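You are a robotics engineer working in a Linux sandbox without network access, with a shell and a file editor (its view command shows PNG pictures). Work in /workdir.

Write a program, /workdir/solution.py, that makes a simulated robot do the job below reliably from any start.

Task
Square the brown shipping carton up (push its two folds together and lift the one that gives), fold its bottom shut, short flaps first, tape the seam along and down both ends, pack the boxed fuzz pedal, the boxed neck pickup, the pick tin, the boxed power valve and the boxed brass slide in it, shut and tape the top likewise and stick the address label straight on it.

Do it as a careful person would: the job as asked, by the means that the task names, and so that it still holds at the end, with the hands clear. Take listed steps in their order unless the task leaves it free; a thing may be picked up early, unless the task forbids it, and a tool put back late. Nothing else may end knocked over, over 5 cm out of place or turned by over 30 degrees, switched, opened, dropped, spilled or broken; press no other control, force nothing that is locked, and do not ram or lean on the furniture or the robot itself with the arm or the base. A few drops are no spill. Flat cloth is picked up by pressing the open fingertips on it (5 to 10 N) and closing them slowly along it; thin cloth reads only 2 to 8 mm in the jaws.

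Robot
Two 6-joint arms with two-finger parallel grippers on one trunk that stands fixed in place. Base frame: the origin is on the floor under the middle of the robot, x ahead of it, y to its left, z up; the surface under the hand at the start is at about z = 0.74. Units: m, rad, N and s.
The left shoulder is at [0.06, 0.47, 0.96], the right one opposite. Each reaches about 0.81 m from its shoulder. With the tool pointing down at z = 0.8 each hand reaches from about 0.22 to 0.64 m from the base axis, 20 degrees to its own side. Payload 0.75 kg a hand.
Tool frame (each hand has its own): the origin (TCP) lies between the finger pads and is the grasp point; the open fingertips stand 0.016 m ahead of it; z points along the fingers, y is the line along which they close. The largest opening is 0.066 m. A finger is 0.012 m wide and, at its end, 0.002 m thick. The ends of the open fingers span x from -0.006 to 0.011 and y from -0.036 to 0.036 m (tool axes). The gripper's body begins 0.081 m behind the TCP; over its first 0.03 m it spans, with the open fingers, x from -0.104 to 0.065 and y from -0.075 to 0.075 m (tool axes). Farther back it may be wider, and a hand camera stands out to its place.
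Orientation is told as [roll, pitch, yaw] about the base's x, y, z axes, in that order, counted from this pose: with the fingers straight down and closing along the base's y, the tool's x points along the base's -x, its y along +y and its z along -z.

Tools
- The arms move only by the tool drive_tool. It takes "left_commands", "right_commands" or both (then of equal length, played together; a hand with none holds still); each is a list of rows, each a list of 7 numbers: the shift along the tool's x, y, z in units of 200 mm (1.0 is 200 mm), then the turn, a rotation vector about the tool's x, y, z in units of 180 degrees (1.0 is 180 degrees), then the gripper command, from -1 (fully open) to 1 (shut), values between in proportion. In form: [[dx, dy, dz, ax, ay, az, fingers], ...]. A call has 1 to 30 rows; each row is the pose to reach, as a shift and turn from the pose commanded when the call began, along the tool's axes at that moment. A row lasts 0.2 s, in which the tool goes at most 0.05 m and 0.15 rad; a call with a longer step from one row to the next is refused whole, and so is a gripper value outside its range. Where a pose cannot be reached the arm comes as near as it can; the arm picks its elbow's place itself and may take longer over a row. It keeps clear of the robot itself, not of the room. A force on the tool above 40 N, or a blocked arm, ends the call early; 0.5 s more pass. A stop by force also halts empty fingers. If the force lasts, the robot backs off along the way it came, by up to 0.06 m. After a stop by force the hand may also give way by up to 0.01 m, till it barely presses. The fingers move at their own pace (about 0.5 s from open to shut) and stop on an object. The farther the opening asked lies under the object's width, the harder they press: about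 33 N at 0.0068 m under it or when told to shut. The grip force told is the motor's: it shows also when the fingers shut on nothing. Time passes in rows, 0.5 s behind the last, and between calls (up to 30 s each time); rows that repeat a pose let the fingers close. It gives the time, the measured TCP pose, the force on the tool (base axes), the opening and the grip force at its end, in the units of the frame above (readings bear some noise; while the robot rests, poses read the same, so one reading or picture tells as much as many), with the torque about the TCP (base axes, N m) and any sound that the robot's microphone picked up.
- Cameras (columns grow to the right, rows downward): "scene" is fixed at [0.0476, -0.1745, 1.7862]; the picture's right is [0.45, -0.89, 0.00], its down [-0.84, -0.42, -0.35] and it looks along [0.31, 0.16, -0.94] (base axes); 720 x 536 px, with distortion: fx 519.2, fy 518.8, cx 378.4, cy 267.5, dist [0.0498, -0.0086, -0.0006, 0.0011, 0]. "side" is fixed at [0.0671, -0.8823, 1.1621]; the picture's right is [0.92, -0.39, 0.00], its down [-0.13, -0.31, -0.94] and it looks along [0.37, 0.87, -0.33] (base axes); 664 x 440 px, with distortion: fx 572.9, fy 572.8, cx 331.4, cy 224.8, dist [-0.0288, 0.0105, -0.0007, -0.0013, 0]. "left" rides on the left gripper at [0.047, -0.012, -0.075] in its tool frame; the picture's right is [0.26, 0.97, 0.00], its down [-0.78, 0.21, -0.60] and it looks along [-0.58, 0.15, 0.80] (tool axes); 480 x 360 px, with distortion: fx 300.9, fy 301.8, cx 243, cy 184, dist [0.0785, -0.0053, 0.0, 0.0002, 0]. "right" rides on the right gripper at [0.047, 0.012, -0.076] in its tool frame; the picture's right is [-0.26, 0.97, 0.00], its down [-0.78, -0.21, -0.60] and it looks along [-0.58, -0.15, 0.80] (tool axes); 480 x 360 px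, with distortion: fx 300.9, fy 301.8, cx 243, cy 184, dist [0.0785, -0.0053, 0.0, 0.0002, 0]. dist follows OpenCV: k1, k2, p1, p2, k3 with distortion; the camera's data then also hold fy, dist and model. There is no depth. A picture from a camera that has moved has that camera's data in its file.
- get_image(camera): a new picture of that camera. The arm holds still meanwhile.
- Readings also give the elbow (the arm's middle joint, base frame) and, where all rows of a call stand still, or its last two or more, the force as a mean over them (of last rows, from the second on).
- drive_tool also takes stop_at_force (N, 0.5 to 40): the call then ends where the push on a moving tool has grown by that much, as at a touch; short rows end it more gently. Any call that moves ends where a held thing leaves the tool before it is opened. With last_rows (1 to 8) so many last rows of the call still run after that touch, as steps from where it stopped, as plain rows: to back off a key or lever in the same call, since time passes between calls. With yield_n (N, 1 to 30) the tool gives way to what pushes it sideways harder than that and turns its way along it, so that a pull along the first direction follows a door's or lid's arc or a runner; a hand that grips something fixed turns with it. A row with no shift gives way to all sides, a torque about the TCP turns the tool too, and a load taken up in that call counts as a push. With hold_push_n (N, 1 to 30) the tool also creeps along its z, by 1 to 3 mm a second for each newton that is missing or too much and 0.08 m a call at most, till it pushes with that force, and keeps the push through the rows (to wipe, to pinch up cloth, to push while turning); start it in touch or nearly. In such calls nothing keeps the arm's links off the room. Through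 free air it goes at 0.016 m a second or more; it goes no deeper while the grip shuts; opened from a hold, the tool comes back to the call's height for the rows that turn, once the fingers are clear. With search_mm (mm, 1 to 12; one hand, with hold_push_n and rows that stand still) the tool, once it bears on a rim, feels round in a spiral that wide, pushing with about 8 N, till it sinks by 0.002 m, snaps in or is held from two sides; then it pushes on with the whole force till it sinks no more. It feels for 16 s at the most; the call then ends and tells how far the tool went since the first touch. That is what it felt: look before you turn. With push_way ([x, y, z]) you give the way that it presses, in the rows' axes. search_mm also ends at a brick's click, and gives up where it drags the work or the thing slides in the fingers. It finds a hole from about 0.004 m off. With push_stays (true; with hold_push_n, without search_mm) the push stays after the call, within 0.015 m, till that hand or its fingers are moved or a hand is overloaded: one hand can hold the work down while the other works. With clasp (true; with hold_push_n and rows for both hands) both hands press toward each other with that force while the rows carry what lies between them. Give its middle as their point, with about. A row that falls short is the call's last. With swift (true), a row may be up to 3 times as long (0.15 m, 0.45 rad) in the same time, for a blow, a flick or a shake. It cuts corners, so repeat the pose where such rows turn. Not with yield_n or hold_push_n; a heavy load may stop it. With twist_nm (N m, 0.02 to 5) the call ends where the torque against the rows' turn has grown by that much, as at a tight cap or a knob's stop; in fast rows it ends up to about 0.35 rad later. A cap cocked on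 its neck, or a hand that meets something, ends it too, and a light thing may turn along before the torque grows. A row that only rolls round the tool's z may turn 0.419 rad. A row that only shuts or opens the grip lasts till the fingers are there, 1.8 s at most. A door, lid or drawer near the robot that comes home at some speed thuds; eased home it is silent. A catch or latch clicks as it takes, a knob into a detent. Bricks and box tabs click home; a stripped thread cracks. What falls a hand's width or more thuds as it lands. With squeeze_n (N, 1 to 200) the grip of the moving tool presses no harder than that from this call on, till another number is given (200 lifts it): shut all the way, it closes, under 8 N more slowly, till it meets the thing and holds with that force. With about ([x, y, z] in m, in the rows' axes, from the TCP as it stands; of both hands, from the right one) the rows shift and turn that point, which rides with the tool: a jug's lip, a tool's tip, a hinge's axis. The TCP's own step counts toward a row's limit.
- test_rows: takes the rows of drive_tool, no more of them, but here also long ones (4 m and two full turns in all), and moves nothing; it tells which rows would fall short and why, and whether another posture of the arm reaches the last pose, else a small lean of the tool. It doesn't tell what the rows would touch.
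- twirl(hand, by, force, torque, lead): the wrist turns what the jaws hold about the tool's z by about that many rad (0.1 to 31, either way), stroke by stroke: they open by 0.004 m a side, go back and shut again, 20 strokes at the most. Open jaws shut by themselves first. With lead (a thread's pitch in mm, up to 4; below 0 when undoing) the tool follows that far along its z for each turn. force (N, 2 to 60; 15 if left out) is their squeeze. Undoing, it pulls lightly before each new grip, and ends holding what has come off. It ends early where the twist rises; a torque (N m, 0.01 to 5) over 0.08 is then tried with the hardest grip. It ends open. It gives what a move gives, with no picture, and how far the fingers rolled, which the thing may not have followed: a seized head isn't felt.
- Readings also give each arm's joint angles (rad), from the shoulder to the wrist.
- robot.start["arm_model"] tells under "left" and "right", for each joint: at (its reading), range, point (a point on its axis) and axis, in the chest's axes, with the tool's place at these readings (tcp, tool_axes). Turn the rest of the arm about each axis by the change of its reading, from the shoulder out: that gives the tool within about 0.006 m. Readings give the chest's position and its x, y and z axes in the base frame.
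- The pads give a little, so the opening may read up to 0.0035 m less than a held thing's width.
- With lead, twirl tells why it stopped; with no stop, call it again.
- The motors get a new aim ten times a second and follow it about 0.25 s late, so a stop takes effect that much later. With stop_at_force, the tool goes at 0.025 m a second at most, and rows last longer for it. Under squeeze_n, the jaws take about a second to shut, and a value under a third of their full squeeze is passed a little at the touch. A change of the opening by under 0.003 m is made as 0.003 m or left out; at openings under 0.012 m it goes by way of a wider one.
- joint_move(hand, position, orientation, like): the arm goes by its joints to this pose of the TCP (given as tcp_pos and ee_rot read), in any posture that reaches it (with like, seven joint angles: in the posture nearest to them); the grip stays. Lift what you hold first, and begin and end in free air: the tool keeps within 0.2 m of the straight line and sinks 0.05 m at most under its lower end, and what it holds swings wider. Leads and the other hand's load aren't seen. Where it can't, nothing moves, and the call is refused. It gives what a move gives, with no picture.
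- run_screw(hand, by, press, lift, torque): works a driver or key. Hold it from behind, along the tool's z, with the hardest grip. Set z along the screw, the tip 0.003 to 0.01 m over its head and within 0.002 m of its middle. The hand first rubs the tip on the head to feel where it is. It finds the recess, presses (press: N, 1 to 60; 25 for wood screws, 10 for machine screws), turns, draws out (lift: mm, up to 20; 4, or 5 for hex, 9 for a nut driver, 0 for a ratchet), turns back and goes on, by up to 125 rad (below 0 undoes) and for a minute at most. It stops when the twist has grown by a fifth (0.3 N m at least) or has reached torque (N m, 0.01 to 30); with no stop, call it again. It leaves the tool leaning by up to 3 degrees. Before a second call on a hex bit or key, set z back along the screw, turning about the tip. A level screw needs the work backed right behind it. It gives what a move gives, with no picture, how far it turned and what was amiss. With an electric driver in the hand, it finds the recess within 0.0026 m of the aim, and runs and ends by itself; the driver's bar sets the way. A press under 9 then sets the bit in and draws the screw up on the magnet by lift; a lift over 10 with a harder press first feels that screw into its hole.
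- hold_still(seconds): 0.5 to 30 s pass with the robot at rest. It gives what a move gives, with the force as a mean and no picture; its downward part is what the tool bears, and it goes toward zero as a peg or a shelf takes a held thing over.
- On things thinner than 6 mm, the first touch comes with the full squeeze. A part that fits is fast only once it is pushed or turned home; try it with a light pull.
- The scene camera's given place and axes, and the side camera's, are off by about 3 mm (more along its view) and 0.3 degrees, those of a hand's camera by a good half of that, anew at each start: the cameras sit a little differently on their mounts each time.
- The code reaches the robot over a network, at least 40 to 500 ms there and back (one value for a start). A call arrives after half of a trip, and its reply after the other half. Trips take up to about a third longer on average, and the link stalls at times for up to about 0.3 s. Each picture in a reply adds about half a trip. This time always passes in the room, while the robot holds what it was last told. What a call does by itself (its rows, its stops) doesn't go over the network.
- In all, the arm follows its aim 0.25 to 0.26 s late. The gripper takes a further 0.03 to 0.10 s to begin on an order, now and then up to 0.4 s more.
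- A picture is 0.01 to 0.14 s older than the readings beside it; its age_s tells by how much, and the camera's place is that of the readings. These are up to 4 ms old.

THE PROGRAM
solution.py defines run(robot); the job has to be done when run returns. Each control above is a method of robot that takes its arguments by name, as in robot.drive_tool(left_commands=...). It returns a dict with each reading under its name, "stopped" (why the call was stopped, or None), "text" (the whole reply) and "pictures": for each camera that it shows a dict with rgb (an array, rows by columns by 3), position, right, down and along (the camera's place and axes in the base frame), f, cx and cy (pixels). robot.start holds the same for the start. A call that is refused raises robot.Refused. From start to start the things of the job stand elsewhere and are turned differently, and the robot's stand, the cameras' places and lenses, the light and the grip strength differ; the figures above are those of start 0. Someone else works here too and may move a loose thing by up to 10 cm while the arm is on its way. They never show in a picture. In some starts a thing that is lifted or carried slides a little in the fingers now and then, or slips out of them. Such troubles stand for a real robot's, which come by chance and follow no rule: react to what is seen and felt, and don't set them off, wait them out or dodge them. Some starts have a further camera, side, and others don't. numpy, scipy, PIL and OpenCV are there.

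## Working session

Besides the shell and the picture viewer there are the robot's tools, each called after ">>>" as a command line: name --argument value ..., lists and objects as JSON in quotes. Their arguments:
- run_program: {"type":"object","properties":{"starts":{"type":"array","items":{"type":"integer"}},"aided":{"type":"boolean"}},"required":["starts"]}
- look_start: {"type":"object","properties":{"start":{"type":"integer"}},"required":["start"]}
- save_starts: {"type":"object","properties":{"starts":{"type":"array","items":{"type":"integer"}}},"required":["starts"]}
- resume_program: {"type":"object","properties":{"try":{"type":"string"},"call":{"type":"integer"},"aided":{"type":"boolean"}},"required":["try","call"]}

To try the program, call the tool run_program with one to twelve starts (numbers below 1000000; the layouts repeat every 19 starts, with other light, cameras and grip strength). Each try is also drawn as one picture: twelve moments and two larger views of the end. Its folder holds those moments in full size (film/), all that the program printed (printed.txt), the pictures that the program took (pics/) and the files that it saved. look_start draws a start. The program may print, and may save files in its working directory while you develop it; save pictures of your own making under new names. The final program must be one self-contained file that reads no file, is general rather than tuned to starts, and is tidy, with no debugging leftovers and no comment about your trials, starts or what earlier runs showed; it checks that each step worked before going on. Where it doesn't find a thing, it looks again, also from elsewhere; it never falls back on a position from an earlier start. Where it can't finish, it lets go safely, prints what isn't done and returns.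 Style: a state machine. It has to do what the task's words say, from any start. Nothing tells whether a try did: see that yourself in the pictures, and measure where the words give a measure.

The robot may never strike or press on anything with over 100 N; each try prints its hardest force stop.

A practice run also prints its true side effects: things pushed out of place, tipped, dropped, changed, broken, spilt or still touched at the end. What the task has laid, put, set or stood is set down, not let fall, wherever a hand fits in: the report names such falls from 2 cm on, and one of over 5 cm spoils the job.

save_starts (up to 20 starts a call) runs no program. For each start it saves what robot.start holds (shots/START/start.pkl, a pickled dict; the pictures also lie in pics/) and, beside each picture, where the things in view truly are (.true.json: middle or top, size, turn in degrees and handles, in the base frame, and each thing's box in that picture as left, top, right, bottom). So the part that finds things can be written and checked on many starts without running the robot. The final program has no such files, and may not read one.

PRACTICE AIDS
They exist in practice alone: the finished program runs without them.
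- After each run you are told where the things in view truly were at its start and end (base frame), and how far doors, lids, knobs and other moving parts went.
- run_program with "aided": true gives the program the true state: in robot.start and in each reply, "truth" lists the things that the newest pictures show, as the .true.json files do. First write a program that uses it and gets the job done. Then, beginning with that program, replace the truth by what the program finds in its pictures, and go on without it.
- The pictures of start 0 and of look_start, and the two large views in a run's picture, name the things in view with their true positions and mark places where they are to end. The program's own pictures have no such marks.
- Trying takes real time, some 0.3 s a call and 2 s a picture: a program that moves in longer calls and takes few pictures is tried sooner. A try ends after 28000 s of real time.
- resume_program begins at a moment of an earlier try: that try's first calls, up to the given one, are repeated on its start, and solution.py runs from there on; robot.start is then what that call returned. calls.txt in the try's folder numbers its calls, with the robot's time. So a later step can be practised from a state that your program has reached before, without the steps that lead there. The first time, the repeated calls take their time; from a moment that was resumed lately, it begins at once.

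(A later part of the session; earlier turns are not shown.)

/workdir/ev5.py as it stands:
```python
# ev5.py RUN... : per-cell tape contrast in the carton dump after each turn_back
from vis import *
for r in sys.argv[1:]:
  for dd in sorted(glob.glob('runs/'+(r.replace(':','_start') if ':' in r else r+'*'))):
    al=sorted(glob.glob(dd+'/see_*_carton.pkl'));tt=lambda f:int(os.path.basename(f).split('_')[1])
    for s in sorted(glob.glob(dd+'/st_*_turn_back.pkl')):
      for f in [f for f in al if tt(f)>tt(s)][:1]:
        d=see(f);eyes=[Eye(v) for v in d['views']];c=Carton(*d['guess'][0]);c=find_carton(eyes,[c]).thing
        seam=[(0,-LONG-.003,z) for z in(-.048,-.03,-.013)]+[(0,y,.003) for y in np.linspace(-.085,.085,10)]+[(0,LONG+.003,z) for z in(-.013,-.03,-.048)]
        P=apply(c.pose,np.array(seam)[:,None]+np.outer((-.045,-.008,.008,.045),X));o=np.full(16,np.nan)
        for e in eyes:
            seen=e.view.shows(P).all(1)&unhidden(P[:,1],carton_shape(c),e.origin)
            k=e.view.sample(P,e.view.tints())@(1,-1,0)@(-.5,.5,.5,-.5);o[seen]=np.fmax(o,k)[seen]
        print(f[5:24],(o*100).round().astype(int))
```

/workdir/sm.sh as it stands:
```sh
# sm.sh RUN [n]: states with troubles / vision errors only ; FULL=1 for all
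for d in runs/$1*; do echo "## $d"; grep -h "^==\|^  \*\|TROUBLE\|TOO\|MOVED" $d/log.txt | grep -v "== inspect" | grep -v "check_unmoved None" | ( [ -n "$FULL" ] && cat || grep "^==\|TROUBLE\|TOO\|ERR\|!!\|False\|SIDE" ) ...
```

>>> run_program --starts '[54,55,56,57,58,59,60,61]' --aided true

```text
start 54: the program ran to its end; ended at 926 s after 624 calls; force stops 0; side effects: none; picture: runs/107_start54/film.png
truly, at the start (base frame, m): boxed fuzz pedal middle [0.415, 0.407, 0.768], turned -88.0 degrees; brown shipping carton inside top [0.224, 0.113, 0.813], turned -73.0 degrees; boxed neck pickup middle [0.332, 0.412, 0.759], turned -93.0 degrees; pick tin middle [0.25, 0.422, 0.754], turned -85.0 degrees; boxed power valve middle [0.395, 0.309, 0.762], turned 1.0 degrees; boxed brass slide middle [0.265, 0.32, 0.759], turned -4.0 degrees; address label middle [0.262, -0.35, 0.815], turned -90.0 degrees; brown shipping carton back wall middle [0.307, -0.009, 0.751], turned to 178.0 degrees (shut 90.0, open 0.0); brown shipping carton back bottom flap middle [0.224, -0.033, 0.751], turned to 0.0 degrees (shut 90.0, open 0.0); brown shipping carton right wall middle [0.316, -0.038, 0.744], turned to 2.0 degrees (shut 90.0, open 0.0); brown shipping carton back top flap middle [0.39, 0.016, 0.751], turned to 0.0 degrees (shut 90.0, open 0.0); brown shipping carton left wall middle [0.258, 0.154, 0.748], turned to 2.0 degrees (shut 90.0, open 0.0); brown shipping carton right bottom flap middle [0.236, -0.061, 0.744], turned to -0.0 degrees (shut 90.0, open 0.0); brown shipping carton front bottom flap middle [0.184, 0.101, 0.742], turned to 0.0 degrees (shut 90.0, open 0.0); brown shipping carton front top flap middle [0.349, 0.15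, 0.742], turned to 0.0 degrees (shut 90.0, open 0.0); brown shipping carton left bottom flap middle [0.179, 0.131, 0.748], turned to 0.0 degrees (shut 90.0, open 0.0)
truly, at the end (base frame, m): brown shipping carton middle [0.418, 0.063, 0.792], turned -27.0 degrees; boxed fuzz pedal middle [0.381, 0.031, 0.77], turned -25.0 degrees; brown shipping carton inside top [0.385, -0.001, 0.748], turned -27.0 degrees; boxed neck pickup middle [0.339, -0.016, 0.762], turned -28.0 degrees; pick tin middle [0.378, 0.03, 0.805], turned -28.0 degrees; boxed power valve middle [0.337, -0.012, 0.795], turned -27.0 degrees; boxed brass slide middle [0.42, -0.052, 0.762], turned 153.0 degrees; address label middle [0.373, -0.033, 0.845], turned -116.0 degrees; label feeder middle [0.3, -0.35, 0.777], turned -90.0 degrees; red tape gun middle [0.357, -0.209, 0.769], turned -2.0 degrees; brown shipping carton back top flap middle [0.375, -0.036, 0.843], turned to 90.2 degrees (shut 90.0, open 0.0); brown shipping carton front top flap middle [0.402, 0.031, 0.843], turned to 90.2 degrees (shut 90.0, open 0.0); brown shipping carton left top flap middle [0.33, 0.029, 0.839], turned to 89.9 degrees (shut 90.0, open 0.0); brown shipping carton right top flap middle [0.446, -0.034, 0.839], turned to 89.9 degrees (shut 90.0, open 0.0); brown shipping carton back wall middle [0.358, -0.068, 0.792], turned to 92.7 degrees (shut 90.0, open 0.0); order tray middle [0.325, 0.372, 0.746], turned -90.0 degrees
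truly, parts that move: brown shipping carton back wall turns from 90 (shut) to 0 (open) degrees: 178 at the start, 45 to 178 on the way, 92.7 at the end; brown shipping carton back bottom flap turns from 90 (shut) to 0 (open) degrees: 0 at the start, 0 to 90.3 on the way, 90 at the end; brown shipping carton right wall turns from 90 (shut) to 0 (open) degrees: 2 at the start, 2 to 135 on the way, 87.3 at the end; brown shipping carton back top flap turns from 90 (shut) to 0 (open) degrees: 0 at the start, -66.3 to 90.3 on the way, 90.2 at the end; brown shipping carton left wall turns from 90 (shut) to 0 (open) degrees: 2 at the start, 2 to 101.9 on the way, 87.3 at the end; brown shipping carton right bottom flap turns from 90 (shut) to 0 (open) degrees: -0 at the start, -0 to 98.6 on the way, 89.7 at the end; brown shipping carton front bottom flap turns from 90 (shut) to 0 (open) degrees: 0 at the start, 0 to 90.3 on the way, 90 at the end; brown shipping carton front top flap turns from 90 (shut) to 0 (open) degrees: 0 at the start, -72.3 to 90.3 on the way, 90.2 at the end
The carton is packed, taped and labelled.

start 55: the program ran to its end; ended at 1151 s after 735 calls; force stops 0; side effects: none; picture: runs/107_start55/film.png
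truly, at the start (base frame, m): brown shipping carton middle [0.41, 0.18, 0.742], turned -90.0 degrees; boxed fuzz pedal middle [0.515, 0.457, 0.768], turned -88.0 degrees; brown shipping carton inside top [0.365, 0.18, 0.813], turned -90.0 degrees; boxed neck pickup middle [0.432, 0.462, 0.759], turned -93.0 degrees; pick tin middle [0.35, 0.472, 0.754], turned -85.0 degrees; boxed power valve middle [0.495, 0.359, 0.762], turned 1.0 degrees; boxed brass slide middle [0.365, 0.37, 0.759], turned -4.0 degrees; address label middle [0.362, -0.3, 0.815], turned -90.0 degrees; brown shipping carton back bottom flap middle [0.324, 0.04, 0.751], turned to 0.0 degrees (shut 90.0, open 0.0); brown shipping carton back wall middle [0.41, 0.04, 0.751], turned to 178.0 degrees (shut 90.0, open 0.0); order tray middle [0.43, 0.422, 0.746], turned -90.0 degrees; brown shipping carton front bottom flap middle [0.324, 0.18, 0.742], turned to 0.0 degrees (shut 90.0, open 0.0); brown shipping carton left bottom flap middle [0.328, 0.21, 0.748], turned to 0.0 degrees (shut 90.0, open 0.0); brown shipping carton back top flap middle [0.496, 0.04, 0.751], turned to 0.0 degrees (shut 90.0, open 0.0); red tape gun middle [0.44, -0.155, 0.769], turned 5.0 degrees; brown shipping carton left wall middle [0.41, 0.21, 0.748], turned to 2.0 degrees (shut 90.0, open 0.0)
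truly, at the end (base frame, m): brown shipping carton middle [0.417, 0.104, 0.792], turned -29.0 degrees; boxed fuzz pedal middle [0.38, 0.075, 0.77], turned -27.0 degrees; boxed neck pickup middle [0.336, 0.034, 0.762], turned 151.0 degrees; pick tin middle [0.377, 0.074, 0.805], turned -29.0 degrees; boxed power valve middle [0.337, 0.036, 0.795], turned -29.0 degrees; boxed brass slide middle [0.42, -0.008, 0.762], turned 151.0 degrees; address label middle [0.369, 0.009, 0.845], turned -118.0 degrees; label feeder middle [0.4, -0.3, 0.777], turned -90.0 degrees; brown shipping carton back top flap middle [0.371, 0.006, 0.843], turned to 90.2 degrees (shut 90.0, open 0.0); brown shipping carton front top flap middle [0.4, 0.072, 0.843], turned to 90.2 degrees (shut 90.0, open 0.0); brown shipping carton left top flap middle [0.328, 0.072, 0.839], turned to 89.9 degrees (shut 90.0, open 0.0); red tape gun middle [0.441, -0.153, 0.769], turned 3.0 degrees; brown shipping carton right top flap middle [0.443, 0.006, 0.839], turned to 89.9 degrees (shut 90.0, open 0.0); brown shipping carton back wall middle [0.354, -0.025, 0.792], turned to 92.7 degrees (shut 90.0, open 0.0); brown shipping carton left wall middle [0.296, 0.088, 0.792], turned to 87.3 degrees (shut 90.0, open 0.0); order tray middle [0.438, 0.423, 0.746], turned -90.0 degrees
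truly, parts that move: brown shipping carton back bottom flap turns from 90 (shut) to 0 (open) degrees: 0 at the start, 0 to 90.3 on the way, 90 at the end; brown shipping carton back wall turns from 90 (shut) to 0 (open) degrees: 178 at the start, 45 to 178 on the way, 92.7 at the end; brown shipping carton front bottom flap turns from 90 (shut) to 0 (open) degrees: 0 at the start, 0 to 90.3 on the way, 90 at the end; brown shipping carton left bottom flap turns from 90 (shut) to 0 (open) degrees: 0 at the start, 0 to 101.4 on the way, 89.7 at the end; brown shipping carton back top flap turns from 90 (shut) to 0 (open) degrees: 0 at the start, -64.2 to 90.3 on the way, 90.2 at the end; brown shipping carton left wall turns from 90 (shut) to 0 (open) degrees: 2 at the start, 2 to 135 on the way, 87.3 at the end; brown shipping carton left top flap turns from 90 (shut) to 0 (open) degrees: 0 at the start, 0 to 99.3 on the way, 89.9 at the end; brown shipping carton front top flap turns from 90 (shut) to 0 (open) degrees: 0 at the start, -72.2 to 90.4 on the way, 90.2 at the end
TROUBLE the carton does not open [('square', 1427)]
  @ 82  backW=178 leftW=2 rightW=2 | [0.344, 0.183, 0.742] -91.0 0
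TROUBLE the roller is caught [('tape', 1671), ('lay', 1190)]
  @ 234  backB=90 backW=93 frontB=90 leftB=90 leftW=87 rightB=90 | [0.347, -0.016, 0.861] -27.0 90
The carton is packed, taped and labelled.

start 56: the program ran to its end; ended at 923 s after 632 calls; force stops 0; side effects: none; picture: runs/107_start56/film.png
truly, at the start (base frame, m): brown shipping carton middle [0.41, 0.18, 0.742], turned -90.0 degrees; boxed fuzz pedal middle [0.515, 0.457, 0.768], turned -88.0 degrees; brown shipping carton inside top [0.365, 0.18, 0.813], turned -90.0 degrees; boxed neck pickup middle [0.432, 0.462, 0.759], turned -93.0 degrees; pick tin middle [0.35, 0.472, 0.754], turned -85.0 degrees; boxed power valve middle [0.495, 0.359, 0.762], turned 1.0 degrees; boxed brass slide middle [0.365, 0.37, 0.759], turned -4.0 degrees; address label middle [0.362, -0.3, 0.815], turned -90.0 degrees; brown shipping carton back bottom flap middle [0.324, 0.04, 0.751], turned to 0.0 degrees (shut 90.0, open 0.0); brown shipping carton back wall middle [0.41, 0.04, 0.751], turned to 178.0 degrees (shut 90.0, open 0.0); brown shipping carton front bottom flap middle [0.324, 0.18, 0.742], turned to 0.0 degrees (shut 90.0, open 0.0); brown shipping carton left bottom flap middle [0.328, 0.21, 0.748], turned to 0.0 degrees (shut 90.0, open 0.0); brown shipping carton back top flap middle [0.496, 0.04, 0.751], turned to 0.0 degrees (shut 90.0, open 0.0); brown shipping carton left wall middle [0.41, 0.21, 0.748], turned to 2.0 degrees (shut 90.0, open 0.0); red tape gun middle [0.44, -0.155, 0.769], turned 5.0 degrees; brown shipping carton front top flap middle [0.496, 0.18, 0.742], turned to 0.0 degrees (shut 90.0, open 0.0)
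truly, at the end (base frame, m): brown shipping carton middle [0.421, 0.113, 0.792], turned -26.0 degrees; boxed fuzz pedal middle [0.384, 0.083, 0.77], turned -25.0 degrees; brown shipping carton inside top [0.389, 0.049, 0.748], turned -26.0 degrees; boxed neck pickup middle [0.34, 0.038, 0.762], turned 154.0 degrees; pick tin middle [0.379, 0.082, 0.805], turned -27.0 degrees; boxed power valve middle [0.343, 0.038, 0.795], turned -27.0 degrees; boxed brass slide middle [0.424, 0.001, 0.762], turned 153.0 degrees; address label middle [0.378, 0.015, 0.845], turned -115.0 degrees; label feeder middle [0.4, -0.3, 0.777], turned -90.0 degrees; brown shipping carton back top flap middle [0.378, 0.013, 0.843], turned to 90.3 degrees (shut 90.0, open 0.0); brown shipping carton front top flap middle [0.405, 0.081, 0.843], turned to 90.2 degrees (shut 90.0, open 0.0); brown shipping carton left top flap middle [0.333, 0.078, 0.839], turned to 89.9 degrees (shut 90.0, open 0.0); red tape gun middle [0.439, -0.156, 0.769], turned 2.0 degrees; brown shipping carton back wall middle [0.363, -0.019, 0.792], turned to 92.7 degrees (shut 90.0, open 0.0); brown shipping carton right top flap middle [0.45, 0.016, 0.839], turned to 89.9 degrees (shut 90.0, open 0.0); order tray middle [0.43, 0.422, 0.746], turned -90.0 degrees
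truly, parts that move: brown shipping carton back bottom flap turns from 90 (shut) to 0 (open) degrees: 0 at the start, 0 to 90.6 on the way, 90 at the end; brown shipping carton back wall turns from 90 (shut) to 0 (open) degrees: 178 at the start, 45 to 178 on the way, 92.7 at the end; brown shipping carton front bottom flap turns from 90 (shut) to 0 (open) degrees: 0 at the start, 0 to 90.3 on the way, 90 at the end; brown shipping carton left bottom flap turns from 90 (shut) to 0 (open) degrees: 0 at the start, 0 to 104.9 on the way, 89.7 at the end; brown shipping carton back top flap turns from 90 (shut) to 0 (open) degrees: 0 at the start, -62.5 to 90.3 on the way, 90.3 at the end; brown shipping carton left wall turns from 90 (shut) to 0 (open) degrees: 2 at the start, 2 to 135 on the way, 87.3 at the end; brown shipping carton front top flap turns from 90 (shut) to 0 (open) degrees: 0 at the start, -72.2 to 90.6 on the way, 90.2 at the end; brown shipping carton left top flap turns from 90 (shut) to 0 (open) degrees: 0 at the start, 0 to 104.3 on the way, 89.9 at the end
The carton is packed, taped and labelled.

start 57: the program ran to its end; ended at 1036 s after 626 calls; force stops 0; side effects: none; picture: runs/107_start57/film.png
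truly, at the start (base frame, m): brown shipping carton middle [0.329, 0.079, 0.742], turned -97.0 degrees; boxed fuzz pedal middle [0.415, 0.357, 0.768], turned -88.0 degrees; brown shipping carton inside top [0.285, 0.085, 0.813], turned -97.0 degrees; boxed neck pickup middle [0.332, 0.362, 0.759], turned -93.0 degrees; pick tin middle [0.25, 0.372, 0.754], turned -85.0 degrees; boxed power valve middle [0.395, 0.259, 0.762], turned 1.0 degrees; boxed brass slide middle [0.265, 0.27, 0.759], turned -4.0 degrees; address label middle [0.262, -0.4, 0.815], turned -90.0 degrees; label feeder middle [0.3, -0.4, 0.777], turned -90.0 degrees; blue tour t-shirt middle [0.541, -0.537, 0.786], its own corners (two of the hem, then the upper outer ends) [[0.584, -0.438, 0.742], [0.565, -0.47, 0.741], [0.502, -0.44, 0.771], [0.515, -0.441, 0.744]], the middle of its top edge [0.52, -0.595, 0.819], 12% lying open; order tray middle [0.33, 0.322, 0.746], turned -90.0 degrees; red tape gun middle [0.328, -0.246, 0.769], turned 6.0 degrees; patch plug middle [0.448, 0.466, 0.75], turned -90.0 degrees; patch plug middle [0.448, 0.506, 0.75], turned -90.0 degrees; brown shipping carton left bottom flap middle [0.251, 0.119, 0.748], turned to 0.0 degrees (shut 90.0, open 0.0); brown shipping carton left wall middle [0.333, 0.109, 0.748], turned to 2.0 degrees (shut 90.0, open 0.0)
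truly, at the end (base frame, m): brown shipping carton middle [0.413, 0.06, 0.792], turned -27.0 degrees; boxed fuzz pedal middle [0.377, 0.033, 0.77], turned -26.0 degrees; brown shipping carton inside top [0.381, -0.004, 0.748], turned -27.0 degrees; boxed neck pickup middle [0.332, -0.013, 0.762], turned -29.0 degrees; pick tin middle [0.372, 0.031, 0.805], turned -28.0 degrees; boxed power valve middle [0.335, -0.013, 0.795], turned -27.0 degrees; boxed brass slide middle [0.415, -0.052, 0.762], turned 155.0 degrees; address label middle [0.37, -0.035, 0.845], turned -116.0 degrees; red tape gun middle [0.336, -0.242, 0.769], turned 5.0 degrees; brown shipping carton back top flap middle [0.37, -0.039, 0.843], turned to 90.2 degrees (shut 90.0, open 0.0); brown shipping carton front top flap middle [0.397, 0.028, 0.843], turned to 90.2 degrees (shut 90.0, open 0.0); label feeder middle [0.3, -0.4, 0.777], turned -90.0 degrees; brown shipping carton left top flap middle [0.325, 0.026, 0.839], turned to 89.9 degrees (shut 90.0, open 0.0); brown shipping carton right top flap middle [0.442, -0.036, 0.839], turned to 89.9 degrees (shut 90.0, open 0.0); brown shipping carton back wall middle [0.354, -0.071, 0.792], turned to 92.7 degrees (shut 90.0, open 0.0); order tray middle [0.326, 0.321, 0.746], turned -90.0 degrees
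truly, parts that move: brown shipping carton left bottom flap turns from 90 (shut) to 0 (open) degrees: 0 at the start, 0 to 103.6 on the way, 89.7 at the end; brown shipping carton left wall turns from 90 (shut) to 0 (open) degrees: 2 at the start, 2 to 135 on the way, 87.3 at the end; brown shipping carton left top flap turns from 90 (shut) to 0 (open) degrees: 0 at the start, 0 to 100.6 on the way, 89.9 at the end; brown shipping carton back top flap turns from 90 (shut) to 0 (open) degrees: 0 at the start, -62.5 to 90.3 on the way, 90.2 at the end; brown shipping carton right top flap turns from 90 (shut) to 0 (open) degrees: -0 at the start, -0 to 96.5 on the way, 89.9 at the end; brown shipping carton front top flap turns from 90 (shut) to 0 (open) degrees: 0 at the start, -72.2 to 90.4 on the way, 90.2 at the end; brown shipping carton back wall turns from 90 (shut) to 0 (open) degrees: 178 at the start, 45 to 178 on the way, 92.7 at the end; brown shipping carton front bottom flap turns from 90 (shut) to 0 (open) degrees: 0 at the start, -1.5 to 90.3 on the way, 90 at the end
The carton is packed, taped and labelled.

start 58: the program ran to its end; ended at 1182 s after 653 calls; force stops 0; side effects: none; picture: runs/107_start58/film.png
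truly, at the start (base frame, m): brown shipping carton middle [0.375, 0.021, 0.742], turned -65.0 degrees; boxed fuzz pedal middle [0.515, 0.307, 0.768], turned -88.0 degrees; brown shipping carton inside top [0.335, 0.002, 0.813], turned -65.0 degrees; boxed neck pickup middle [0.432, 0.312, 0.759], turned -93.0 degrees; pick tin middle [0.35, 0.322, 0.754], turned -85.0 degrees; boxed power valve middle [0.495, 0.209, 0.762], turned 1.0 degrees; boxed brass slide middle [0.365, 0.22, 0.759], turned -4.0 degrees; address label middle [0.362, -0.45, 0.815], turned -90.0 degrees; order tray middle [0.43, 0.272, 0.746], turned -90.0 degrees; brown shipping carton left top flap middle [0.437, 0.083, 0.748], turned to 0.0 degrees (shut 90.0, open 0.0); brown shipping carton left wall middle [0.363, 0.048, 0.748], turned to 2.0 degrees (shut 90.0, open 0.0); brown shipping carton left bottom flap middle [0.288, 0.013, 0.748], turned to 0.0 degrees (shut 90.0, open 0.0); brown shipping carton front bottom flap middle [0.297, -0.016, 0.742], turned to 0.0 degrees (shut 90.0, open 0.0); brown shipping carton front top flap middle [0.454, 0.058, 0.742], turned to 0.0 degrees (shut 90.0, open 0.0); brown shipping carton back bottom flap middle [0.357, -0.142, 0.751], turned to 0.0 degrees (shut 90.0, open 0.0); brown shipping carton back wall middle [0.435, -0.106, 0.751], turned to 178.0 degrees (shut 90.0, open 0.0)
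truly, at the end (base frame, m): brown shipping carton middle [0.416, 0.06, 0.792], turned -29.0 degrees; boxed fuzz pedal middle [0.381, 0.028, 0.771], turned -27.0 degrees; brown shipping carton inside top [0.382, -0.003, 0.748], turned -29.0 degrees; boxed neck pickup middle [0.334, -0.012, 0.762], turned -29.0 degrees; pick tin middle [0.373, 0.03, 0.805], turned -29.0 degrees; boxed power valve middle [0.338, -0.015, 0.795], turned -28.0 degrees; boxed brass slide middle [0.413, -0.052, 0.762], turned 152.0 degrees; address label middle [0.368, -0.033, 0.845], turned -117.0 degrees; brown shipping carton back top flap middle [0.37, -0.038, 0.843], turned to 90.3 degrees (shut 90.0, open 0.0); brown shipping carton front top flap middle [0.399, 0.029, 0.843], turned to 90.2 degrees (shut 90.0, open 0.0); brown shipping carton left top flap middle [0.327, 0.028, 0.839], turned to 89.9 degrees (shut 90.0, open 0.0); order tray middle [0.425, 0.271, 0.746], turned -89.0 degrees; red tape gun middle [0.444, -0.305, 0.769], turned 2.0 degrees; brown shipping carton right top flap middle [0.442, -0.038, 0.839], turned to 89.9 degrees (shut 90.0, open 0.0); brown shipping carton back wall middle [0.353, -0.069, 0.792], turned to 92.6 degrees (shut 90.0, open 0.0); label feeder middle [0.4, -0.45, 0.777], turned -90.0 degrees
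truly, parts that move: brown shipping carton left top flap turns from 90 (shut) to 0 (open) degrees: 0 at the start, 0 to 100.4 on the way, 89.9 at the end; brown shipping carton left wall turns from 90 (shut) to 0 (open) degrees: 2 at the start, 2 to 135 on the way, 87.4 at the end; brown shipping carton left bottom flap turns from 90 (shut) to 0 (open) degrees: 0 at the start, 0 to 107.7 on the way, 89.7 at the end; brown shipping carton front bottom flap turns from 90 (shut) to 0 (open) degrees: 0 at the start, 0 to 90.3 on the way, 90 at the end; brown shipping carton front top flap turns from 90 (shut) to 0 (open) degrees: 0 at the start, -75.3 to 90.4 on the way, 90.2 at the end; brown shipping carton back bottom flap turns from 90 (shut) to 0 (open) degrees: 0 at the start, 0 to 90.5 on the way, 90 at the end; brown shipping carton back wall turns from 90 (shut) to 0 (open) degrees: 178 at the start, 45 to 178 on the way, 92.6 at the end; brown shipping carton right bottom flap turns from 90 (shut) to 0 (open) degrees: -0 at the start, -0 to 105.7 on the way, 89.7 at the end
The carton is packed, taped and labelled.

start 59: the program ran to its end; ended at 565 s after 410 calls; force stops 0; side effects: none; picture: runs/107_start59/film.png
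truly, at the start (base frame, m): brown shipping carton middle [0.337, -0.022, 0.742], turned -77.0 degrees; boxed fuzz pedal middle [0.465, 0.257, 0.768], turned -88.0 degrees; brown shipping carton inside top [0.294, -0.033, 0.813], turned -77.0 degrees; boxed neck pickup middle [0.382, 0.262, 0.759], turned -93.0 degrees; pick tin middle [0.3, 0.272, 0.754], turned -85.0 degrees; boxed power valve middle [0.445, 0.159, 0.762], turned 1.0 degrees; boxed brass slide middle [0.315, 0.17, 0.759], turned -4.0 degrees; address label middle [0.312, -0.5, 0.815], turned -90.0 degrees; order tray middle [0.38, 0.222, 0.746], turned -90.0 degrees; brown shipping carton back wall middle [0.369, -0.158, 0.751], turned to 178.0 degrees (shut 90.0, open 0.0); brown shipping carton left top flap middle [0.41, 0.026, 0.748], turned to 0.0 degrees (shut 90.0, open 0.0); brown shipping carton left wall middle [0.33, 0.007, 0.748], turned to 2.0 degrees (shut 90.0, open 0.0); brown shipping carton back bottom flap middle [0.285, -0.178, 0.751], turned to 0.0 degrees (shut 90.0, open 0.0); brown shipping carton front bottom flap middle [0.253, -0.042, 0.742], turned to 0.0 degrees (shut 90.0, open 0.0); brown shipping carton left bottom flap middle [0.25, -0.012, 0.748], turned to 0.0 degrees (shut 90.0, open 0.0); brown shipping carton back top flap middle [0.453, -0.138, 0.751], turned to 0.0 degrees (shut 90.0, open 0.0)
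truly, at the end (base frame, m): brown shipping carton middle [0.442, -0.095, 0.861], turned 0.0 degrees; boxed fuzz pedal middle [0.465, 0.257, 0.768], turned -88.0 degrees; brown shipping carton inside top [0.443, -0.023, 0.906], turned 0.0 degrees; boxed neck pickup middle [0.382, 0.262, 0.759], turned -93.0 degrees; pick tin middle [0.3, 0.272, 0.754], turned -85.0 degrees; boxed power valve middle [0.445, 0.159, 0.762], turned 1.0 degrees; boxed brass slide middle [0.315, 0.17, 0.759], turned -4.0 degrees; address label middle [0.312, -0.5, 0.815], turned -90.0 degrees; brown shipping carton back bottom flap middle [0.449, 0.013, 0.912], turned to 90.2 degrees (shut 90.0, open 0.0); red tape gun middle [0.434, -0.361, 0.769], turned -6.0 degrees; label feeder middle [0.35, -0.5, 0.777], turned -90.0 degrees; brown shipping carton front bottom flap middle [0.443, -0.059, 0.912], turned to 90.2 degrees (shut 90.0, open 0.0); brown shipping carton back wall middle [0.449, 0.049, 0.861], turned to 92.7 degrees (shut 90.0, open 0.0); patch plug middle [0.498, 0.366, 0.75], turned -90.0 degrees; patch plug middle [0.498, 0.406, 0.75], turned -90.0 degrees; patch plug middle [0.498, 0.438, 0.75], turned -90.0 degrees
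truly, parts that move: brown shipping carton back wall turns from 90 (shut) to 0 (open) degrees: 178 at the start, 45 to 178 on the way, 92.7 at the end; brown shipping carton left top flap turns from 90 (shut) to 0 (open) degrees: 0 at the start, 0 to 0 on the way, -0 at the end; brown shipping carton left wall turns from 90 (shut) to 0 (open) degrees: 2 at the start, 2 to 135 on the way, 87.3 at the end; brown shipping carton back bottom flap turns from 90 (shut) to 0 (open) degrees: 0 at the start, -1.4 to 90.3 on the way, 90.2 at the end; brown shipping carton front bottom flap turns from 90 (shut) to 0 (open) degrees: 0 at the start, -1.5 to 90.3 on the way, 90.2 at the end; brown shipping carton left bottom flap turns from 90 (shut) to 0 (open) degrees: 0 at the start, 0 to 97.8 on the way, 89.9 at the end; brown shipping carton back top flap turns from 90 (shut) to 0 (open) degrees: 0 at the start, -1 to 2.1 on the way, 0.3 at the end; brown shipping carton right bottom flap turns from 90 (shut) to 0 (open) degrees: -0 at the start, -0 to 102.3 on the way, 89.9 at the end
TROUBLE the tape does not take [('tape', 1682), ('lay', 1197)]
  @ 219  backB=90 backW=93 frontB=90 leftB=90 leftW=87 rightB=90 | [0.368, -0.103, 0.861] -18.0 90
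TROUBLE the tape does not take [('tape', 1682), ('lay', 1197)]
  @ 340  backB=90 backT=2 backW=93 frontB=90 leftB=90 leftW=87 rightB=90 | [0.364, -0.103, 0.861] -19.0 90
TROUBLE the left hand cannot reach its goal [('turn_to_tape', 1514), ('turn', 1497)]
  @ 356  backB=90 backW=93 frontB=90 leftB=90 leftW=87 rightB=90 | [0.442, -0.095, 0.861] 0.0 90
TROUBLE the left hand cannot reach its goal [('turn_to_tape', 1514), ('turn', 1497)]
  @ 368  backB=90 backW=93 frontB=90 leftB=90 leftW=87 rightB=90 | [0.442, -0.095, 0.861] 0.0 90
TROUBLE the left hand cannot reach its goal [('turn_to_tape', 1514), ('turn', 1497)]
  @ 380  backB=90 backW=93 frontB=90 leftB=90 leftW=87 rightB=90 | [0.442, -0.095, 0.861] 0.0 90
TROUBLE the left hand cannot reach its goal [('turn_to_tape', 1514), ('turn', 1497)]
  @ 392  backB=90 backW=93 frontB=90 leftB=90 leftW=87 rightB=90 | [0.442, -0.095, 0.861] 0.0 90
TROUBLE the left hand cannot reach its goal [('turn_to_tape', 1514), ('turn', 1497)]
  @ 404  backB=90 backW=93 frontB=90 leftB=90 leftW=87 rightB=90 | [0.442, -0.095, 0.861] 0.0 90
TOO OFTEN recover
Not done: shutting and taping the bottom; packing the pickup, slide, pedal, valve, tin; shutting and taping the top; sticking the label on straight.

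start 60: the program ran to its end; ended at 1051 s after 694 calls; force stops 0; side effects: none; picture: runs/107_start60/film.png
truly, at the start (base frame, m): brown shipping carton middle [0.372, 0.082, 0.742], turned -81.0 degrees; boxed fuzz pedal middle [0.515, 0.357, 0.768], turned -88.0 degrees; brown shipping carton inside top [0.328, 0.075, 0.813], turned -81.0 degrees; boxed neck pickup middle [0.432, 0.362, 0.759], turned -93.0 degrees; pick tin middle [0.35, 0.372, 0.754], turned -85.0 degrees; boxed power valve middle [0.495, 0.259, 0.762], turned 1.0 degrees; boxed brass slide middle [0.365, 0.27, 0.759], turned -4.0 degrees; address label middle [0.362, -0.4, 0.815], turned -90.0 degrees; brown shipping carton back bottom flap middle [0.307, -0.069, 0.751], turned to 0.0 degrees (shut 90.0, open 0.0); brown shipping carton front bottom flap middle [0.286, 0.069, 0.742], turned to 0.0 degrees (shut 90.0, open 0.0); brown shipping carton left bottom flap middle [0.286, 0.1, 0.748], turned to 0.0 degrees (shut 90.0, open 0.0); brown shipping carton right bottom flap middle [0.315, -0.098, 0.744], turned to -0.0 degrees (shut 90.0, open 0.0); brown shipping carton back wall middle [0.392, -0.056, 0.751], turned to 178.0 degrees (shut 90.0, open 0.0); brown shipping carton left wall middle [0.367, 0.112, 0.748], turned to 2.0 degrees (shut 90.0, open 0.0); order tray middle [0.43, 0.322, 0.746], turned -90.0 degrees; brown shipping carton back top flap middle [0.478, -0.044, 0.751], turned to 0.0 degrees (shut 90.0, open 0.0)
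truly, at the end (base frame, m): brown shipping carton middle [0.421, 0.063, 0.792], turned -28.0 degrees; boxed fuzz pedal middle [0.383, 0.032, 0.771], turned -29.0 degrees; boxed neck pickup middle [0.342, -0.01, 0.762], turned -29.0 degrees; pick tin middle [0.378, 0.033, 0.805], turned -28.0 degrees; boxed power valve middle [0.338, -0.006, 0.795], turned -29.0 degrees; boxed brass slide middle [0.422, -0.048, 0.762], turned 152.0 degrees; address label middle [0.372, -0.029, 0.845], turned -117.0 degrees; brown shipping carton back top flap middle [0.375, -0.035, 0.843], turned to 90.3 degrees (shut 90.0, open 0.0); brown shipping carton front top flap middle [0.404, 0.032, 0.843], turned to 90.2 degrees (shut 90.0, open 0.0); brown shipping carton left top flap middle [0.332, 0.031, 0.839], turned to 90.0 degrees (shut 90.0, open 0.0); red tape gun middle [0.44, -0.246, 0.769], turned -1.0 degrees; label feeder middle [0.4, -0.4, 0.777], turned -90.0 degrees; brown shipping carton right top flap middle [0.447, -0.034, 0.839], turned to 90.0 degrees (shut 90.0, open 0.0); brown shipping carton back wall middle [0.358, -0.066, 0.792], turned to 92.7 degrees (shut 90.0, open 0.0); order tray middle [0.44, 0.322, 0.746], turned -90.0 degrees; brown shipping carton left wall middle [0.3, 0.047, 0.792], turned to 87.3 degrees (shut 90.0, open 0.0)
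truly, parts that move: brown shipping carton back bottom flap turns from 90 (shut) to 0 (open) degrees: 0 at the start, 0 to 90.3 on the way, 90 at the end; brown shipping carton front bottom flap turns from 90 (shut) to 0 (open) degrees: 0 at the start, 0 to 90.3 on the way, 90 at the end; brown shipping carton left bottom flap turns from 90 (shut) to 0 (open) degrees: 0 at the start, 0 to 101.2 on the way, 89.7 at the end; brown shipping carton right bottom flap turns from 90 (shut) to 0 (open) degrees: -0 at the start, -0 to 101.3 on the way, 89.7 at the end; brown shipping carton back wall turns from 90 (shut) to 0 (open) degrees: 178 at the start, 45 to 178 on the way, 92.7 at the end; brown shipping carton left wall turns from 90 (shut) to 0 (open) degrees: 2 at the start, 2 to 101.6 on the way, 87.3 at the end; brown shipping carton back top flap turns from 90 (shut) to 0 (open) degrees: 0 at the start, -66.1 to 90.3 on the way, 90.3 at the end; brown shipping carton left top flap turns from 90 (shut) to 0 (open) degrees: 0 at the start, 0 to 100.7 on the way, 90 at the end
TROUBLE the roller is caught [('tape', 1671), ('lay', 1190)]
  @ 186  backB=90 backW=93 frontB=90 leftB=90 leftW=87 rightB=90 | [0.352, -0.059, 0.861] -26.0 90
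The carton is packed, taped and labelled.

start 61: the program ran to its end; ended at 953 s after 638 calls; force stops 0; side effects: none; picture: runs/107_start61/film.png
truly, at the start (base frame, m): brown shipping carton middle [0.488, 0.078, 0.742], turned -85.0 degrees; boxed fuzz pedal middle [0.565, 0.357, 0.768], turned -88.0 degrees; brown shipping carton inside top [0.444, 0.074, 0.813], turned -85.0 degrees; boxed neck pickup middle [0.482, 0.362, 0.759], turned -93.0 degrees; pick tin middle [0.4, 0.372, 0.754], turned -85.0 degrees; boxed power valve middle [0.545, 0.259, 0.762], turned 1.0 degrees; boxed brass slide middle [0.415, 0.27, 0.759], turned -4.0 degrees; address label middle [0.412, -0.4, 0.815], turned -90.0 degrees; order tray middle [0.48, 0.322, 0.746], turned -90.0 degrees; patch plug middle [0.598, 0.466, 0.75], turned -90.0 degrees; patch plug middle [0.598, 0.506, 0.75], turned -90.0 degrees; brown shipping carton back bottom flap middle [0.414, -0.07, 0.751], turned to 0.0 degrees (shut 90.0, open 0.0); patch plug middle [0.598, 0.538, 0.75], turned -90.0 degrees; brown shipping carton front bottom flap middle [0.402, 0.07, 0.742], turned to 0.0 degrees (shut 90.0, open 0.0); brown shipping carton right bottom flap middle [0.421, -0.099, 0.744], turned to -0.0 degrees (shut 90.0, open 0.0); brown shipping carton left bottom flap middle [0.403, 0.1, 0.748], turned to 0.0 degrees (shut 90.0, open 0.0)
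truly, at the end (base frame, m): brown shipping carton middle [0.452, 0.062, 0.792], turned -26.0 degrees; boxed fuzz pedal middle [0.413, 0.03, 0.771], turned -23.0 degrees; brown shipping carton inside top [0.421, -0.002, 0.748], turned -26.0 degrees; boxed neck pickup middle [0.373, -0.015, 0.762], turned -28.0 degrees; pick tin middle [0.41, 0.031, 0.805], turned -27.0 degrees; boxed power valve middle [0.373, -0.011, 0.795], turned 154.0 degrees; boxed brass slide middle [0.453, -0.05, 0.762], turned 156.0 degrees; address label middle [0.41, -0.034, 0.845], turned -116.0 degrees; brown shipping carton back top flap middle [0.41, -0.037, 0.843], turned to 90.3 degrees (shut 90.0, open 0.0); brown shipping carton front top flap middle [0.437, 0.03, 0.843], turned to 90.2 degrees (shut 90.0, open 0.0); brown shipping carton left top flap middle [0.365, 0.027, 0.839], turned to 89.9 degrees (shut 90.0, open 0.0); brown shipping carton right top flap middle [0.482, -0.034, 0.839], turned to 89.9 degrees (shut 90.0, open 0.0); label feeder middle [0.45, -0.4, 0.777], turned -90.0 degrees; red tape gun middle [0.495, -0.243, 0.769], turned -1.0 degrees; brown shipping carton back wall middle [0.394, -0.069, 0.792], turned to 92.7 degrees (shut 90.0, open 0.0); order tray middle [0.48, 0.322, 0.746], turned -90.0 degrees
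truly, parts that move: brown shipping carton back bottom flap turns from 90 (shut) to 0 (open) degrees: 0 at the start, 0 to 90.3 on the way, 90 at the end; brown shipping carton front bottom flap turns from 90 (shut) to 0 (open) degrees: 0 at the start, 0 to 90.3 on the way, 90 at the end; brown shipping carton right bottom flap turns from 90 (shut) to 0 (open) degrees: -0 at the start, -0 to 105.3 on the way, 89.7 at the end; brown shipping carton left bottom flap turns from 90 (shut) to 0 (open) degrees: 0 at the start, 0 to 102.9 on the way, 89.7 at the end; brown shipping carton left wall turns from 90 (shut) to 0 (open) degrees: 2 at the start, 2 to 102.4 on the way, 87.3 at the end; brown shipping carton right wall turns from 90 (shut) to 0 (open) degrees: 2 at the start, 2 to 135 on the way, 87.3 at the end; brown shipping carton left top flap turns from 90 (shut) to 0 (open) degrees: 0 at the start, 0 to 101.4 on the way, 89.9 at the end; brown shipping carton back wall turns from 90 (shut) to 0 (open) degrees: 178 at the start, 45 to 178 on the way, 92.7 at the end
The carton is packed, taped and labelled.
```

```bash
cd /workdir && export OMP_NUM_THREADS=1 && bash sm.sh 107 && python3 ev5.py 107 2>&1 | cut -c1-150
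```

```text
## runs/107_start54
 survey centre square stand_up FT turn_back check_tape lay_down set_upright spread G G G G G FT turn_back check_tape turn_to_tape LABEL report
## runs/107_start55
 survey centre centre square:TROUBLE the carton does not open [square, 1427)] recover square stand_up fold turn_to_tape tape:TROUBLE the roller is caught [tape, 1671), lay, 1190)] recover return_gun: bottom [.374 .055] 62 r88 [28 48 88] ERR bottom [2 0 0 1 -62 -42] q .42 tape return_gun turn_back check_tape lay_down set_upright spread G G G G G FT turn_back check_tape turn_to_tape LABEL report
## runs/107_start56
 survey centre centre square stand_up FT turn_back check_tape lay_down true_up spread G G G G G FT turn_back check_tape turn_to_tape LABEL: top [.385 .051] 64 r92 [90 90 90] ERR top [-8 5 0 0 0 0] q .54 report
## runs/107_start57
 survey centre square stand_up FT turn_back check_tape lay_down set_upright spread G G G G G FT turn_back check_tape turn_to_tape LABEL report
## runs/107_start58
 survey centre centre square stand_up FT turn_back check_tape lay_down set_upright spread G G G G G FT turn_back check_tape turn_to_tape LABEL report
## runs/107_start59
 survey centre square stand_up fold turn_to_tape tape:TROUBLE the tape does not take [tape, 1682), lay, 1197)] recover return_gun turn_to_tape tape:TROUBLE the tape does not take [tape, 1682), lay, 1197)] recover return_gun turn_to_tape:TROUBLE the left hand cannot reach its goal [turn_to_tape, 1514), turn, 1497)] recover turn_to_tape:TROUBLE the left hand cannot reach its goal [turn_to_tape, 1514), turn, 1497)] recover turn_to_tape:TROUBLE the left hand cannot reach its goal [turn_to_tape, 1514), turn, 1497)] recover turn_to_tape:TROUBLE the left hand cannot reach its goal [turn_to_tape, 1514), turn, 1497)] recover turn_to_tape:TROUBLE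 the left hand cannot reach its goal [turn_to_tape, 1514), turn, 1497)]:TOO OFTEN recover recover report
## runs/107_start60
 survey centre square stand_up fold turn_to_tape tape:TROUBLE the roller is caught [tape, 1671), lay, 1190)] recover return_gun: bottom [.377 .013] 60 r88 [39 59 88] ERR bottom [-1 -2 -1 0 -51 -31] q .44 tape return_gun turn_back check_tape lay_down set_upright spread G G G G G FT turn_back check_tape turn_to_tape LABEL report
## runs/107_start61
 survey centre centre square stand_up FT turn_back check_tape lay_down set_upright spread G G G G G FT turn_back: top [.417 .001] 3 r93 [31 55 88] ERR top [-3 2 0 0 -59 -35] q .44 check_tape turn_to_tape: top [.419 -.003] 63 r93 [37 52 88] ERR top [-4 1 -1 0 -54 -38] q .47 take_label: top [.419 -.003] 63 r93 [38 51 88] ERR top [-4 1 -1 0 -52 -39] q .50 stick_label press_label: top [.42 -.003] 63 r93 [36 52 88] ERR top [-4 1 -1 0 -54 -38] q .44 report
107_start54/see_035 [81 77 81 76 69 70 68 65 62 58 53 49 50 79 76 75]
107_start54/see_083 [70 62 70 66 67 65 62 58 56 50 44 40 42 75 73 73]
107_start55/see_053 [70 78 81 68 69 70 68 66 64 61 64 65 64 79 75 74]
107_start55/see_105 [72 69 70 58 69 66 65 64 60 61 62 64 65 75 74 73]
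107_start56/see_035 [77 81 84 72 72 71 69 67 66 60 57 53 54 77 80 75]
107_start56/see_083 [73 74 75 73 72 69 64 65 61 58 56 52 52 76 76 73]
107_start57/see_038 [40 72 68 71 68 67 64 62 59 57 52 49 51 83 80 78]
107_start57/see_093 [73 64 67 69 65 62 60 60 57 56 53 50 45 77 76 71]
107_start58/see_046 [58 65 67 78 78 77 78 77 77 77 77 78 78 72 74 80]
107_start58/see_106 [61 54 59 77 76 77 77 77 75 77 76 76 77 75 78 70]
107_start60/see_045 [76 79 79 76 70 68 68 66 65 65 66 66 65 77 74 74]
107_start60/see_095 [71 66 67 61 69 66 64 62 64 64 64 65 63 75 72 73]
107_start61/see_037 [73 77 79 68 68 65 64 62 59 57 58 60 64 70 71 72]
107_start61/see_084 [72 68 72 67 65 62 60 56 57 57 57 57 60 74 72 71]
```

```bash
cd /workdir && cat lg.sh; grep -n "== tape" runs/107_start59/log.txt; awk '/== tape/{n++} n==1' runs/107_start59/log.txt | head -130 | grep -v "^  \*check" | sed -e 's/  */ /g' -e 's/0\.\([0-9]\)/.\1/g' | cut -c1-130 | tail -n +22 | head -95
```

```text
# lg.sh run:start state occurrence [from to]
awk -v s="$2" -v n="${3:-1}" '/^==/{on=0; if($2==s && ++c==n) on=1} on' runs/${1/:/_start}/log.txt | sed -e 's/  */ /g' -e 's/0\.\([0-9]\)/.\1/g' -e 's/\[ /[/g' -e 's/ \]/]/g' -e 's/^ //' -e 's/the commanded pose.*//' | cut -d' ' -f1,3- | sed -n "${4:-1},${5:-999}p" | cut -c1-150
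124:== tape 207.0
229:== tape 360.8
164 245.8 tape:1660 | r[ .44 -.149 1.149] e[-2 0 -3] F[-3 -1 -4] g.0221 
165 247.4 line_up:1159 | r[ .486 -.059 1.136] e[ 0 -1 -5] F[-4 -4 -4] g.0221 
166 248.1 line_up:1159 | r[ .487 -.059 1.138] e[ 1 0 -3] F[-3 -2 -6] g.0221 
167 248.9 line_up:1159 | r[ .487 -.059 1.138] e[ 1 0 -2] F[ 0 0 -7] g.0221 
168 249.7 line_up:1159 | r[ .486 -.058 1.139] e[ 0 0 -1] F[ 3 0 -6] g.0221 
 *roller 7 q .32 .51
170 251.6 tape:1662 | r[ .465 -.106 1.136] e[ 1 -1 0] F[ 5 3 -5] g.0221 
171 252.5 tape:1663 | r[ .464 -.107 1.115] e[ 0 -1 0] F[ 0 -1 0] g.0221 
172 253.9 tape:1664 | r[ .52 -.135 1.13 ] e[ 0 -2 2] F[-5 -3 -3] g.0219 
173 255.3 tape:1665 | r[ .546 -.094 1.057] e[0 2 1] F[-5 -4 -3] g.0219 
174 256.1 tape:1665 | r[ .546 -.095 1.057] e[1 1 1] F[ 4 2 -4] g.0219 
175 257.4 lay:1190 | r[ .511 -.083 1.056] e[-3 4 -3] F[ 8 0 -6] g.0230 
176 258.6 lay:1190 | r[ .509 -.083 1.057] e[-2 2 -2] F[ 8 1 -7] g.0240 rip 
177 259.8 lay:1190 | r[ .504 -.082 1.074] e[-1 1 -4] F[ 5 -3 -8] g.0252 
178 26.7 lay:1190 | r[ .507 -.083 1.076] e[-2 1 -3] F[-1 -4 -4] g.0262 
179 261.7 lay:1190 | r[ .508 -.084 1.076] e[ 0 0 -3] F[ 9 0 -6] g.0274 
180 262.7 lay:1190 | r[ .511 -.085 1.077] e[ 1 -1 -2] F[ 1 -5 -5] g.0282 
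181 263.7 lay:1190 | r[ .514 -.088 1.077] e[ 3 -3 -1] F[ 2 -5 -5] g.0289 
182 264.6 lay:1190 | r[ .518 -.092 1.077] e[ 4 -5 -1] F[ 0 -6 -5] g.0292 
183 265.6 lay:1190 | r[ .517 -.092 1.093] e[ 7 -7 -4] F[ 7 -4 -9] g.0292 rip 
184 267.8 tape:1668 | r[ .506 -.077 1.135] e[ 0 -1 -2] F[ 1 0 -7] g.0218 
185 268.9 line_up:1159 | r[ .457 -.053 1.134] e[-2 1 -1] F[ 6 4 -4] g.0218 
 *roller 7 q .32 .39
187 27.6 lay:1190 | r[ .458 -.063 1.124] e[ 2 -3 9] F[1 0 7] g.0218 rip 
188 271.8 lay:1190 | r[ .446 -.06 1.123] e[ 8 -9 0] F[7 1 1] g.0223 
189 272.9 lay:1190 | r[ .419 -.043 1.124] e[ 0 -1 0] F[4 3 0] g.0230 rip 
190 274.1 lay:1190 | r[ .402 -.036 1.124] e[ 1 -3 0] F[5 2 1] g.0230 
191 275.3 lay:1190 | r[ .384 -.027 1.124] e[ 2 -3 0] F[4 3 1] g.0230 rip 
192 276.7 tape:1673 | l[.3 .007 .946] e[ 2 -1 0] F[ 2 -5 -1] g.0401 
193 281.2 tape:1674 | l[.405 .054 .954] e[ 1 1 -2] F[-7 3 -1] g.0401 
194 282.3 tape:1676 | l[.39 .023 .932] e[-1 -2 2] F[0 0 2] g.0401 
195 283.1 tape:1677 | l[.39 .026 .929] e[-1 0 -1] F[-2 0 0] g.0401 
196 283.9 tape:1677 | l[.392 .025 .93 ] e[ 1 -1 -1] F[ 6 -4 -1] g.0401 
197 284.6 tape:1677 | l[.392 .027 .931] e[1 1 0] F[ 6 -5 -1] g.0401 
198 285.6 tape:1678 | l[.389 .028 .91 ] e[-2 2 -6] F[ 0 2 10] g.0398 
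199 286.8 lay:1190 | r[ .361 -.015 1.123] e[ 0 -2 0] F[4 3 0] g.0228 rip 
200 287.9 lay:1190 | r[ .335 -.003 1.122] e[ 0 -2 -1] F[ 4 2 -1] g.0228 rip 
201 289.1 lay:1190 | r[.31 .01 1.119] e[ 0 -2 -2] F[4 3 0] g.0228 rip 
202 29.4 lay:1190 | r[.284 .022 1.117] e[ 1 -2 -1] F[1 0 3] g.0228 rip 
203 291.6 lay:1190 | r[.259 .036 1.114] e[ 0 -1 -1] F[ 0 -4 2] g.0228 rip 
204 293.8 tape:1680 | r[.152 .086 1.085] e[-3 -1 -1] F[ 0 -4 -4] g.0218 
205 295.0 tape:1681 | r[.145 .11 1.026] e[-2 -1 -2] F[ 0 -5 -3] g.0218 
206 295.8 tape:1681 | r[.147 .111 1.027] e[ 1 0 -1] F[-1 -5 -3] g.0218 
207 296.7 lay:1190 | r[.167 .099 1.026] e[12 -1 -3] F[-3 7 -6] g.0247 
208 298.1 lay:1190 | r[.156 .102 1.027] e[ 8 -2 -2] F[-2 -3 -5] g.0265 
209 299.3 lay:1190 | r[.15 .104 1.025] e[ 3 -1 -3] F[-3 2 -6] g.0281 snap, rip 
210 30.2 lay:1190 | r[.143 .105 1.013] e[-3 1 2] F[-6 4 -2] g.0281 
211 301.2 lay:1190 | r[.145 .105 .995] e[-5 2 1] F[-5 4 -1] g.0281 
212 302.2 lay:1190 | r[.146 .1 .989] e[-1 1 2] F[-5 4 -2] g.0281 
213 303.2 lay:1190 | r[.145 .099 .987] e[-5 2 0] F[-7 9 -7] g.0281 
214 304.1 lay:1190 | r[.154 .109 .998] e[-3 0 -1] F[-7 -3 -4] g.0286 
215 305.5 lay:1190 | r[.148 .092 .988] e[ 2 0 -3] F[-4 8 -7] g.0286 
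216 306.5 lay:1190 | r[.148 .09 .989] e[-5 2 -2] F[-7 8 -6] g.0286 
217 307.5 lay:1190 | r[.153 .1 .984] e[-6 1 0] F[-9 -2 -2] g.0286 
TROUBLE the tape does not take [('tape', 1682), ('lay', 1197)]
 @ 219 backB=90 backW=93 frontB=90 leftB=90 leftW=87 rightB=90 | [.368, -.103, .861] -18.0 90
== recover 307.5
220 309.1 recover:1330 | l[.396 .03 .91 ] e[2 2 1] F[0 1 0] g.0522 
221 311.7 recover:1334 | l[.386 .111 1.027] e[-11 2 -21] F[ 7 -4 1] g.0522 
222 313.7 recover:1334 | r[.182 .017 1.061] e[29 -3 3] F[ 1 5 -6] g.0286 
== return_gun 313.7
223 32.1 return_gun:1632 | r[ .459 -.379 .941] e[ 13 -16 15] F[-3 0 0] g.0258 snap 
224 321.2 return_gun:1633 | r[ .46 -.379 .921] e[ 13 -16 15] F[-4 1 2] g.0226 
225 325.4 return_gun:1635 | r[ .378 -.371 .756] e[17 -8 10] F[ 1 0 -1] g.0218 
226 326.8 return_gun:1639 | r[ .379 -.371 .755] e[18 -7 9] F[0 0 2] g.0398 
227 329.8 return_gun:1640 | r[ .381 -.377 .982] e[ 10 -14 7] F[ 1 0 -2] g.0398 
== inspect 329.8
228 336.4 look_at_carton:1257 | l[.352 .222 1.07 ] e[-12 3 -20] F[ 4 -2 1] g.0660 | r[ .462 -.361 1.09 ] e[ 2 -8 4] F[ 0 0 -2] g.0
229 337.9 look_at_carton:1257 | l[.352 .222 1.07 ] e[-12 3 -20] F[ 3 -2 2] g.0660 | r[ .341 -.289 1.097] e[ 5 -8 5] F[ 2 -1 -2] g.
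 *carton bottom [ .451 -.03 ] 86 r87 [90 90 90] q .47
== turn_to_tape 337.9
233 346.2 turn:1497 | l[.333 .09 .945] e[-4 0 -8] F[1 0 2] g.0399 | r[ .568 -.151 .951] e[ 3 -1 -3] F[-7 -4 -1] g.0398 
235 348.6 turn:1499 | l[.342 .061 .886] e[-3 0 -4] F[-4 5 0] g.0399 | r[ .558 -.122 .889] e[ 1 -1 -1] F[0 0 2] g.0398 
236 349.3 turn:1500 | l[.342 .06 .888] e[-2 -1 -2] F[-1 1 -2] g.0399 | r[ .559 -.123 .887] e[ 1 -2 -3] F[8 5 0] g.0398 
237 35.1 turn:1500 | l[.344 .061 .889] e[-1 0 -1] F[-1 0 -3] g.0399 | r[ .557 -.121 .888] e[ 0 0 -2] F[ 5 3 -1] g.0398 
238 35.9 turn:1500 | l[.346 .059 .891] e[ 2 -2 1] F[ 4 -4 -1] g.0399 | r[ .558 -.121 .891] e[1 0 1] F[ 8 3 -1] g.0398 
239 352.0 turn:1501 | l[.361 .041 .888] e[-2 1 -2] F[-3 5 1] g.0399 | r[ .539 -.1 .891] e[ 1 -1 1] F[ 8 2 -1] g.0398 
240 353.6 turn:1502 | l[.323 .066 .889] e[ 1 1 -1] F[ 4 -5 -1] g.0399 | r[ .438 -.126 .892] e[1 1 2] F[ 4 3 -1] g.0399 
241 355.0 turn:1504 | l[.31 .124 .97 ] e[-1 2 -1] F[-1 0 -3] g.0399 | r[ .449 -.186 .974] e[-1 -2 3] F[ 1 0 -2] g.0398 
== inspect 355.0
242 36.8 look_at_carton:1257 | l[.359 .224 1.089] e[0 1 0] F[ 0 -1 -2] g.0660 | r[ .33 -.28 1.093] e[-3 -2 2] F[2 2 1] g.0658 
 *carton bottom [ .383 -.032] 67 r87 [90 90 90] q .50
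```

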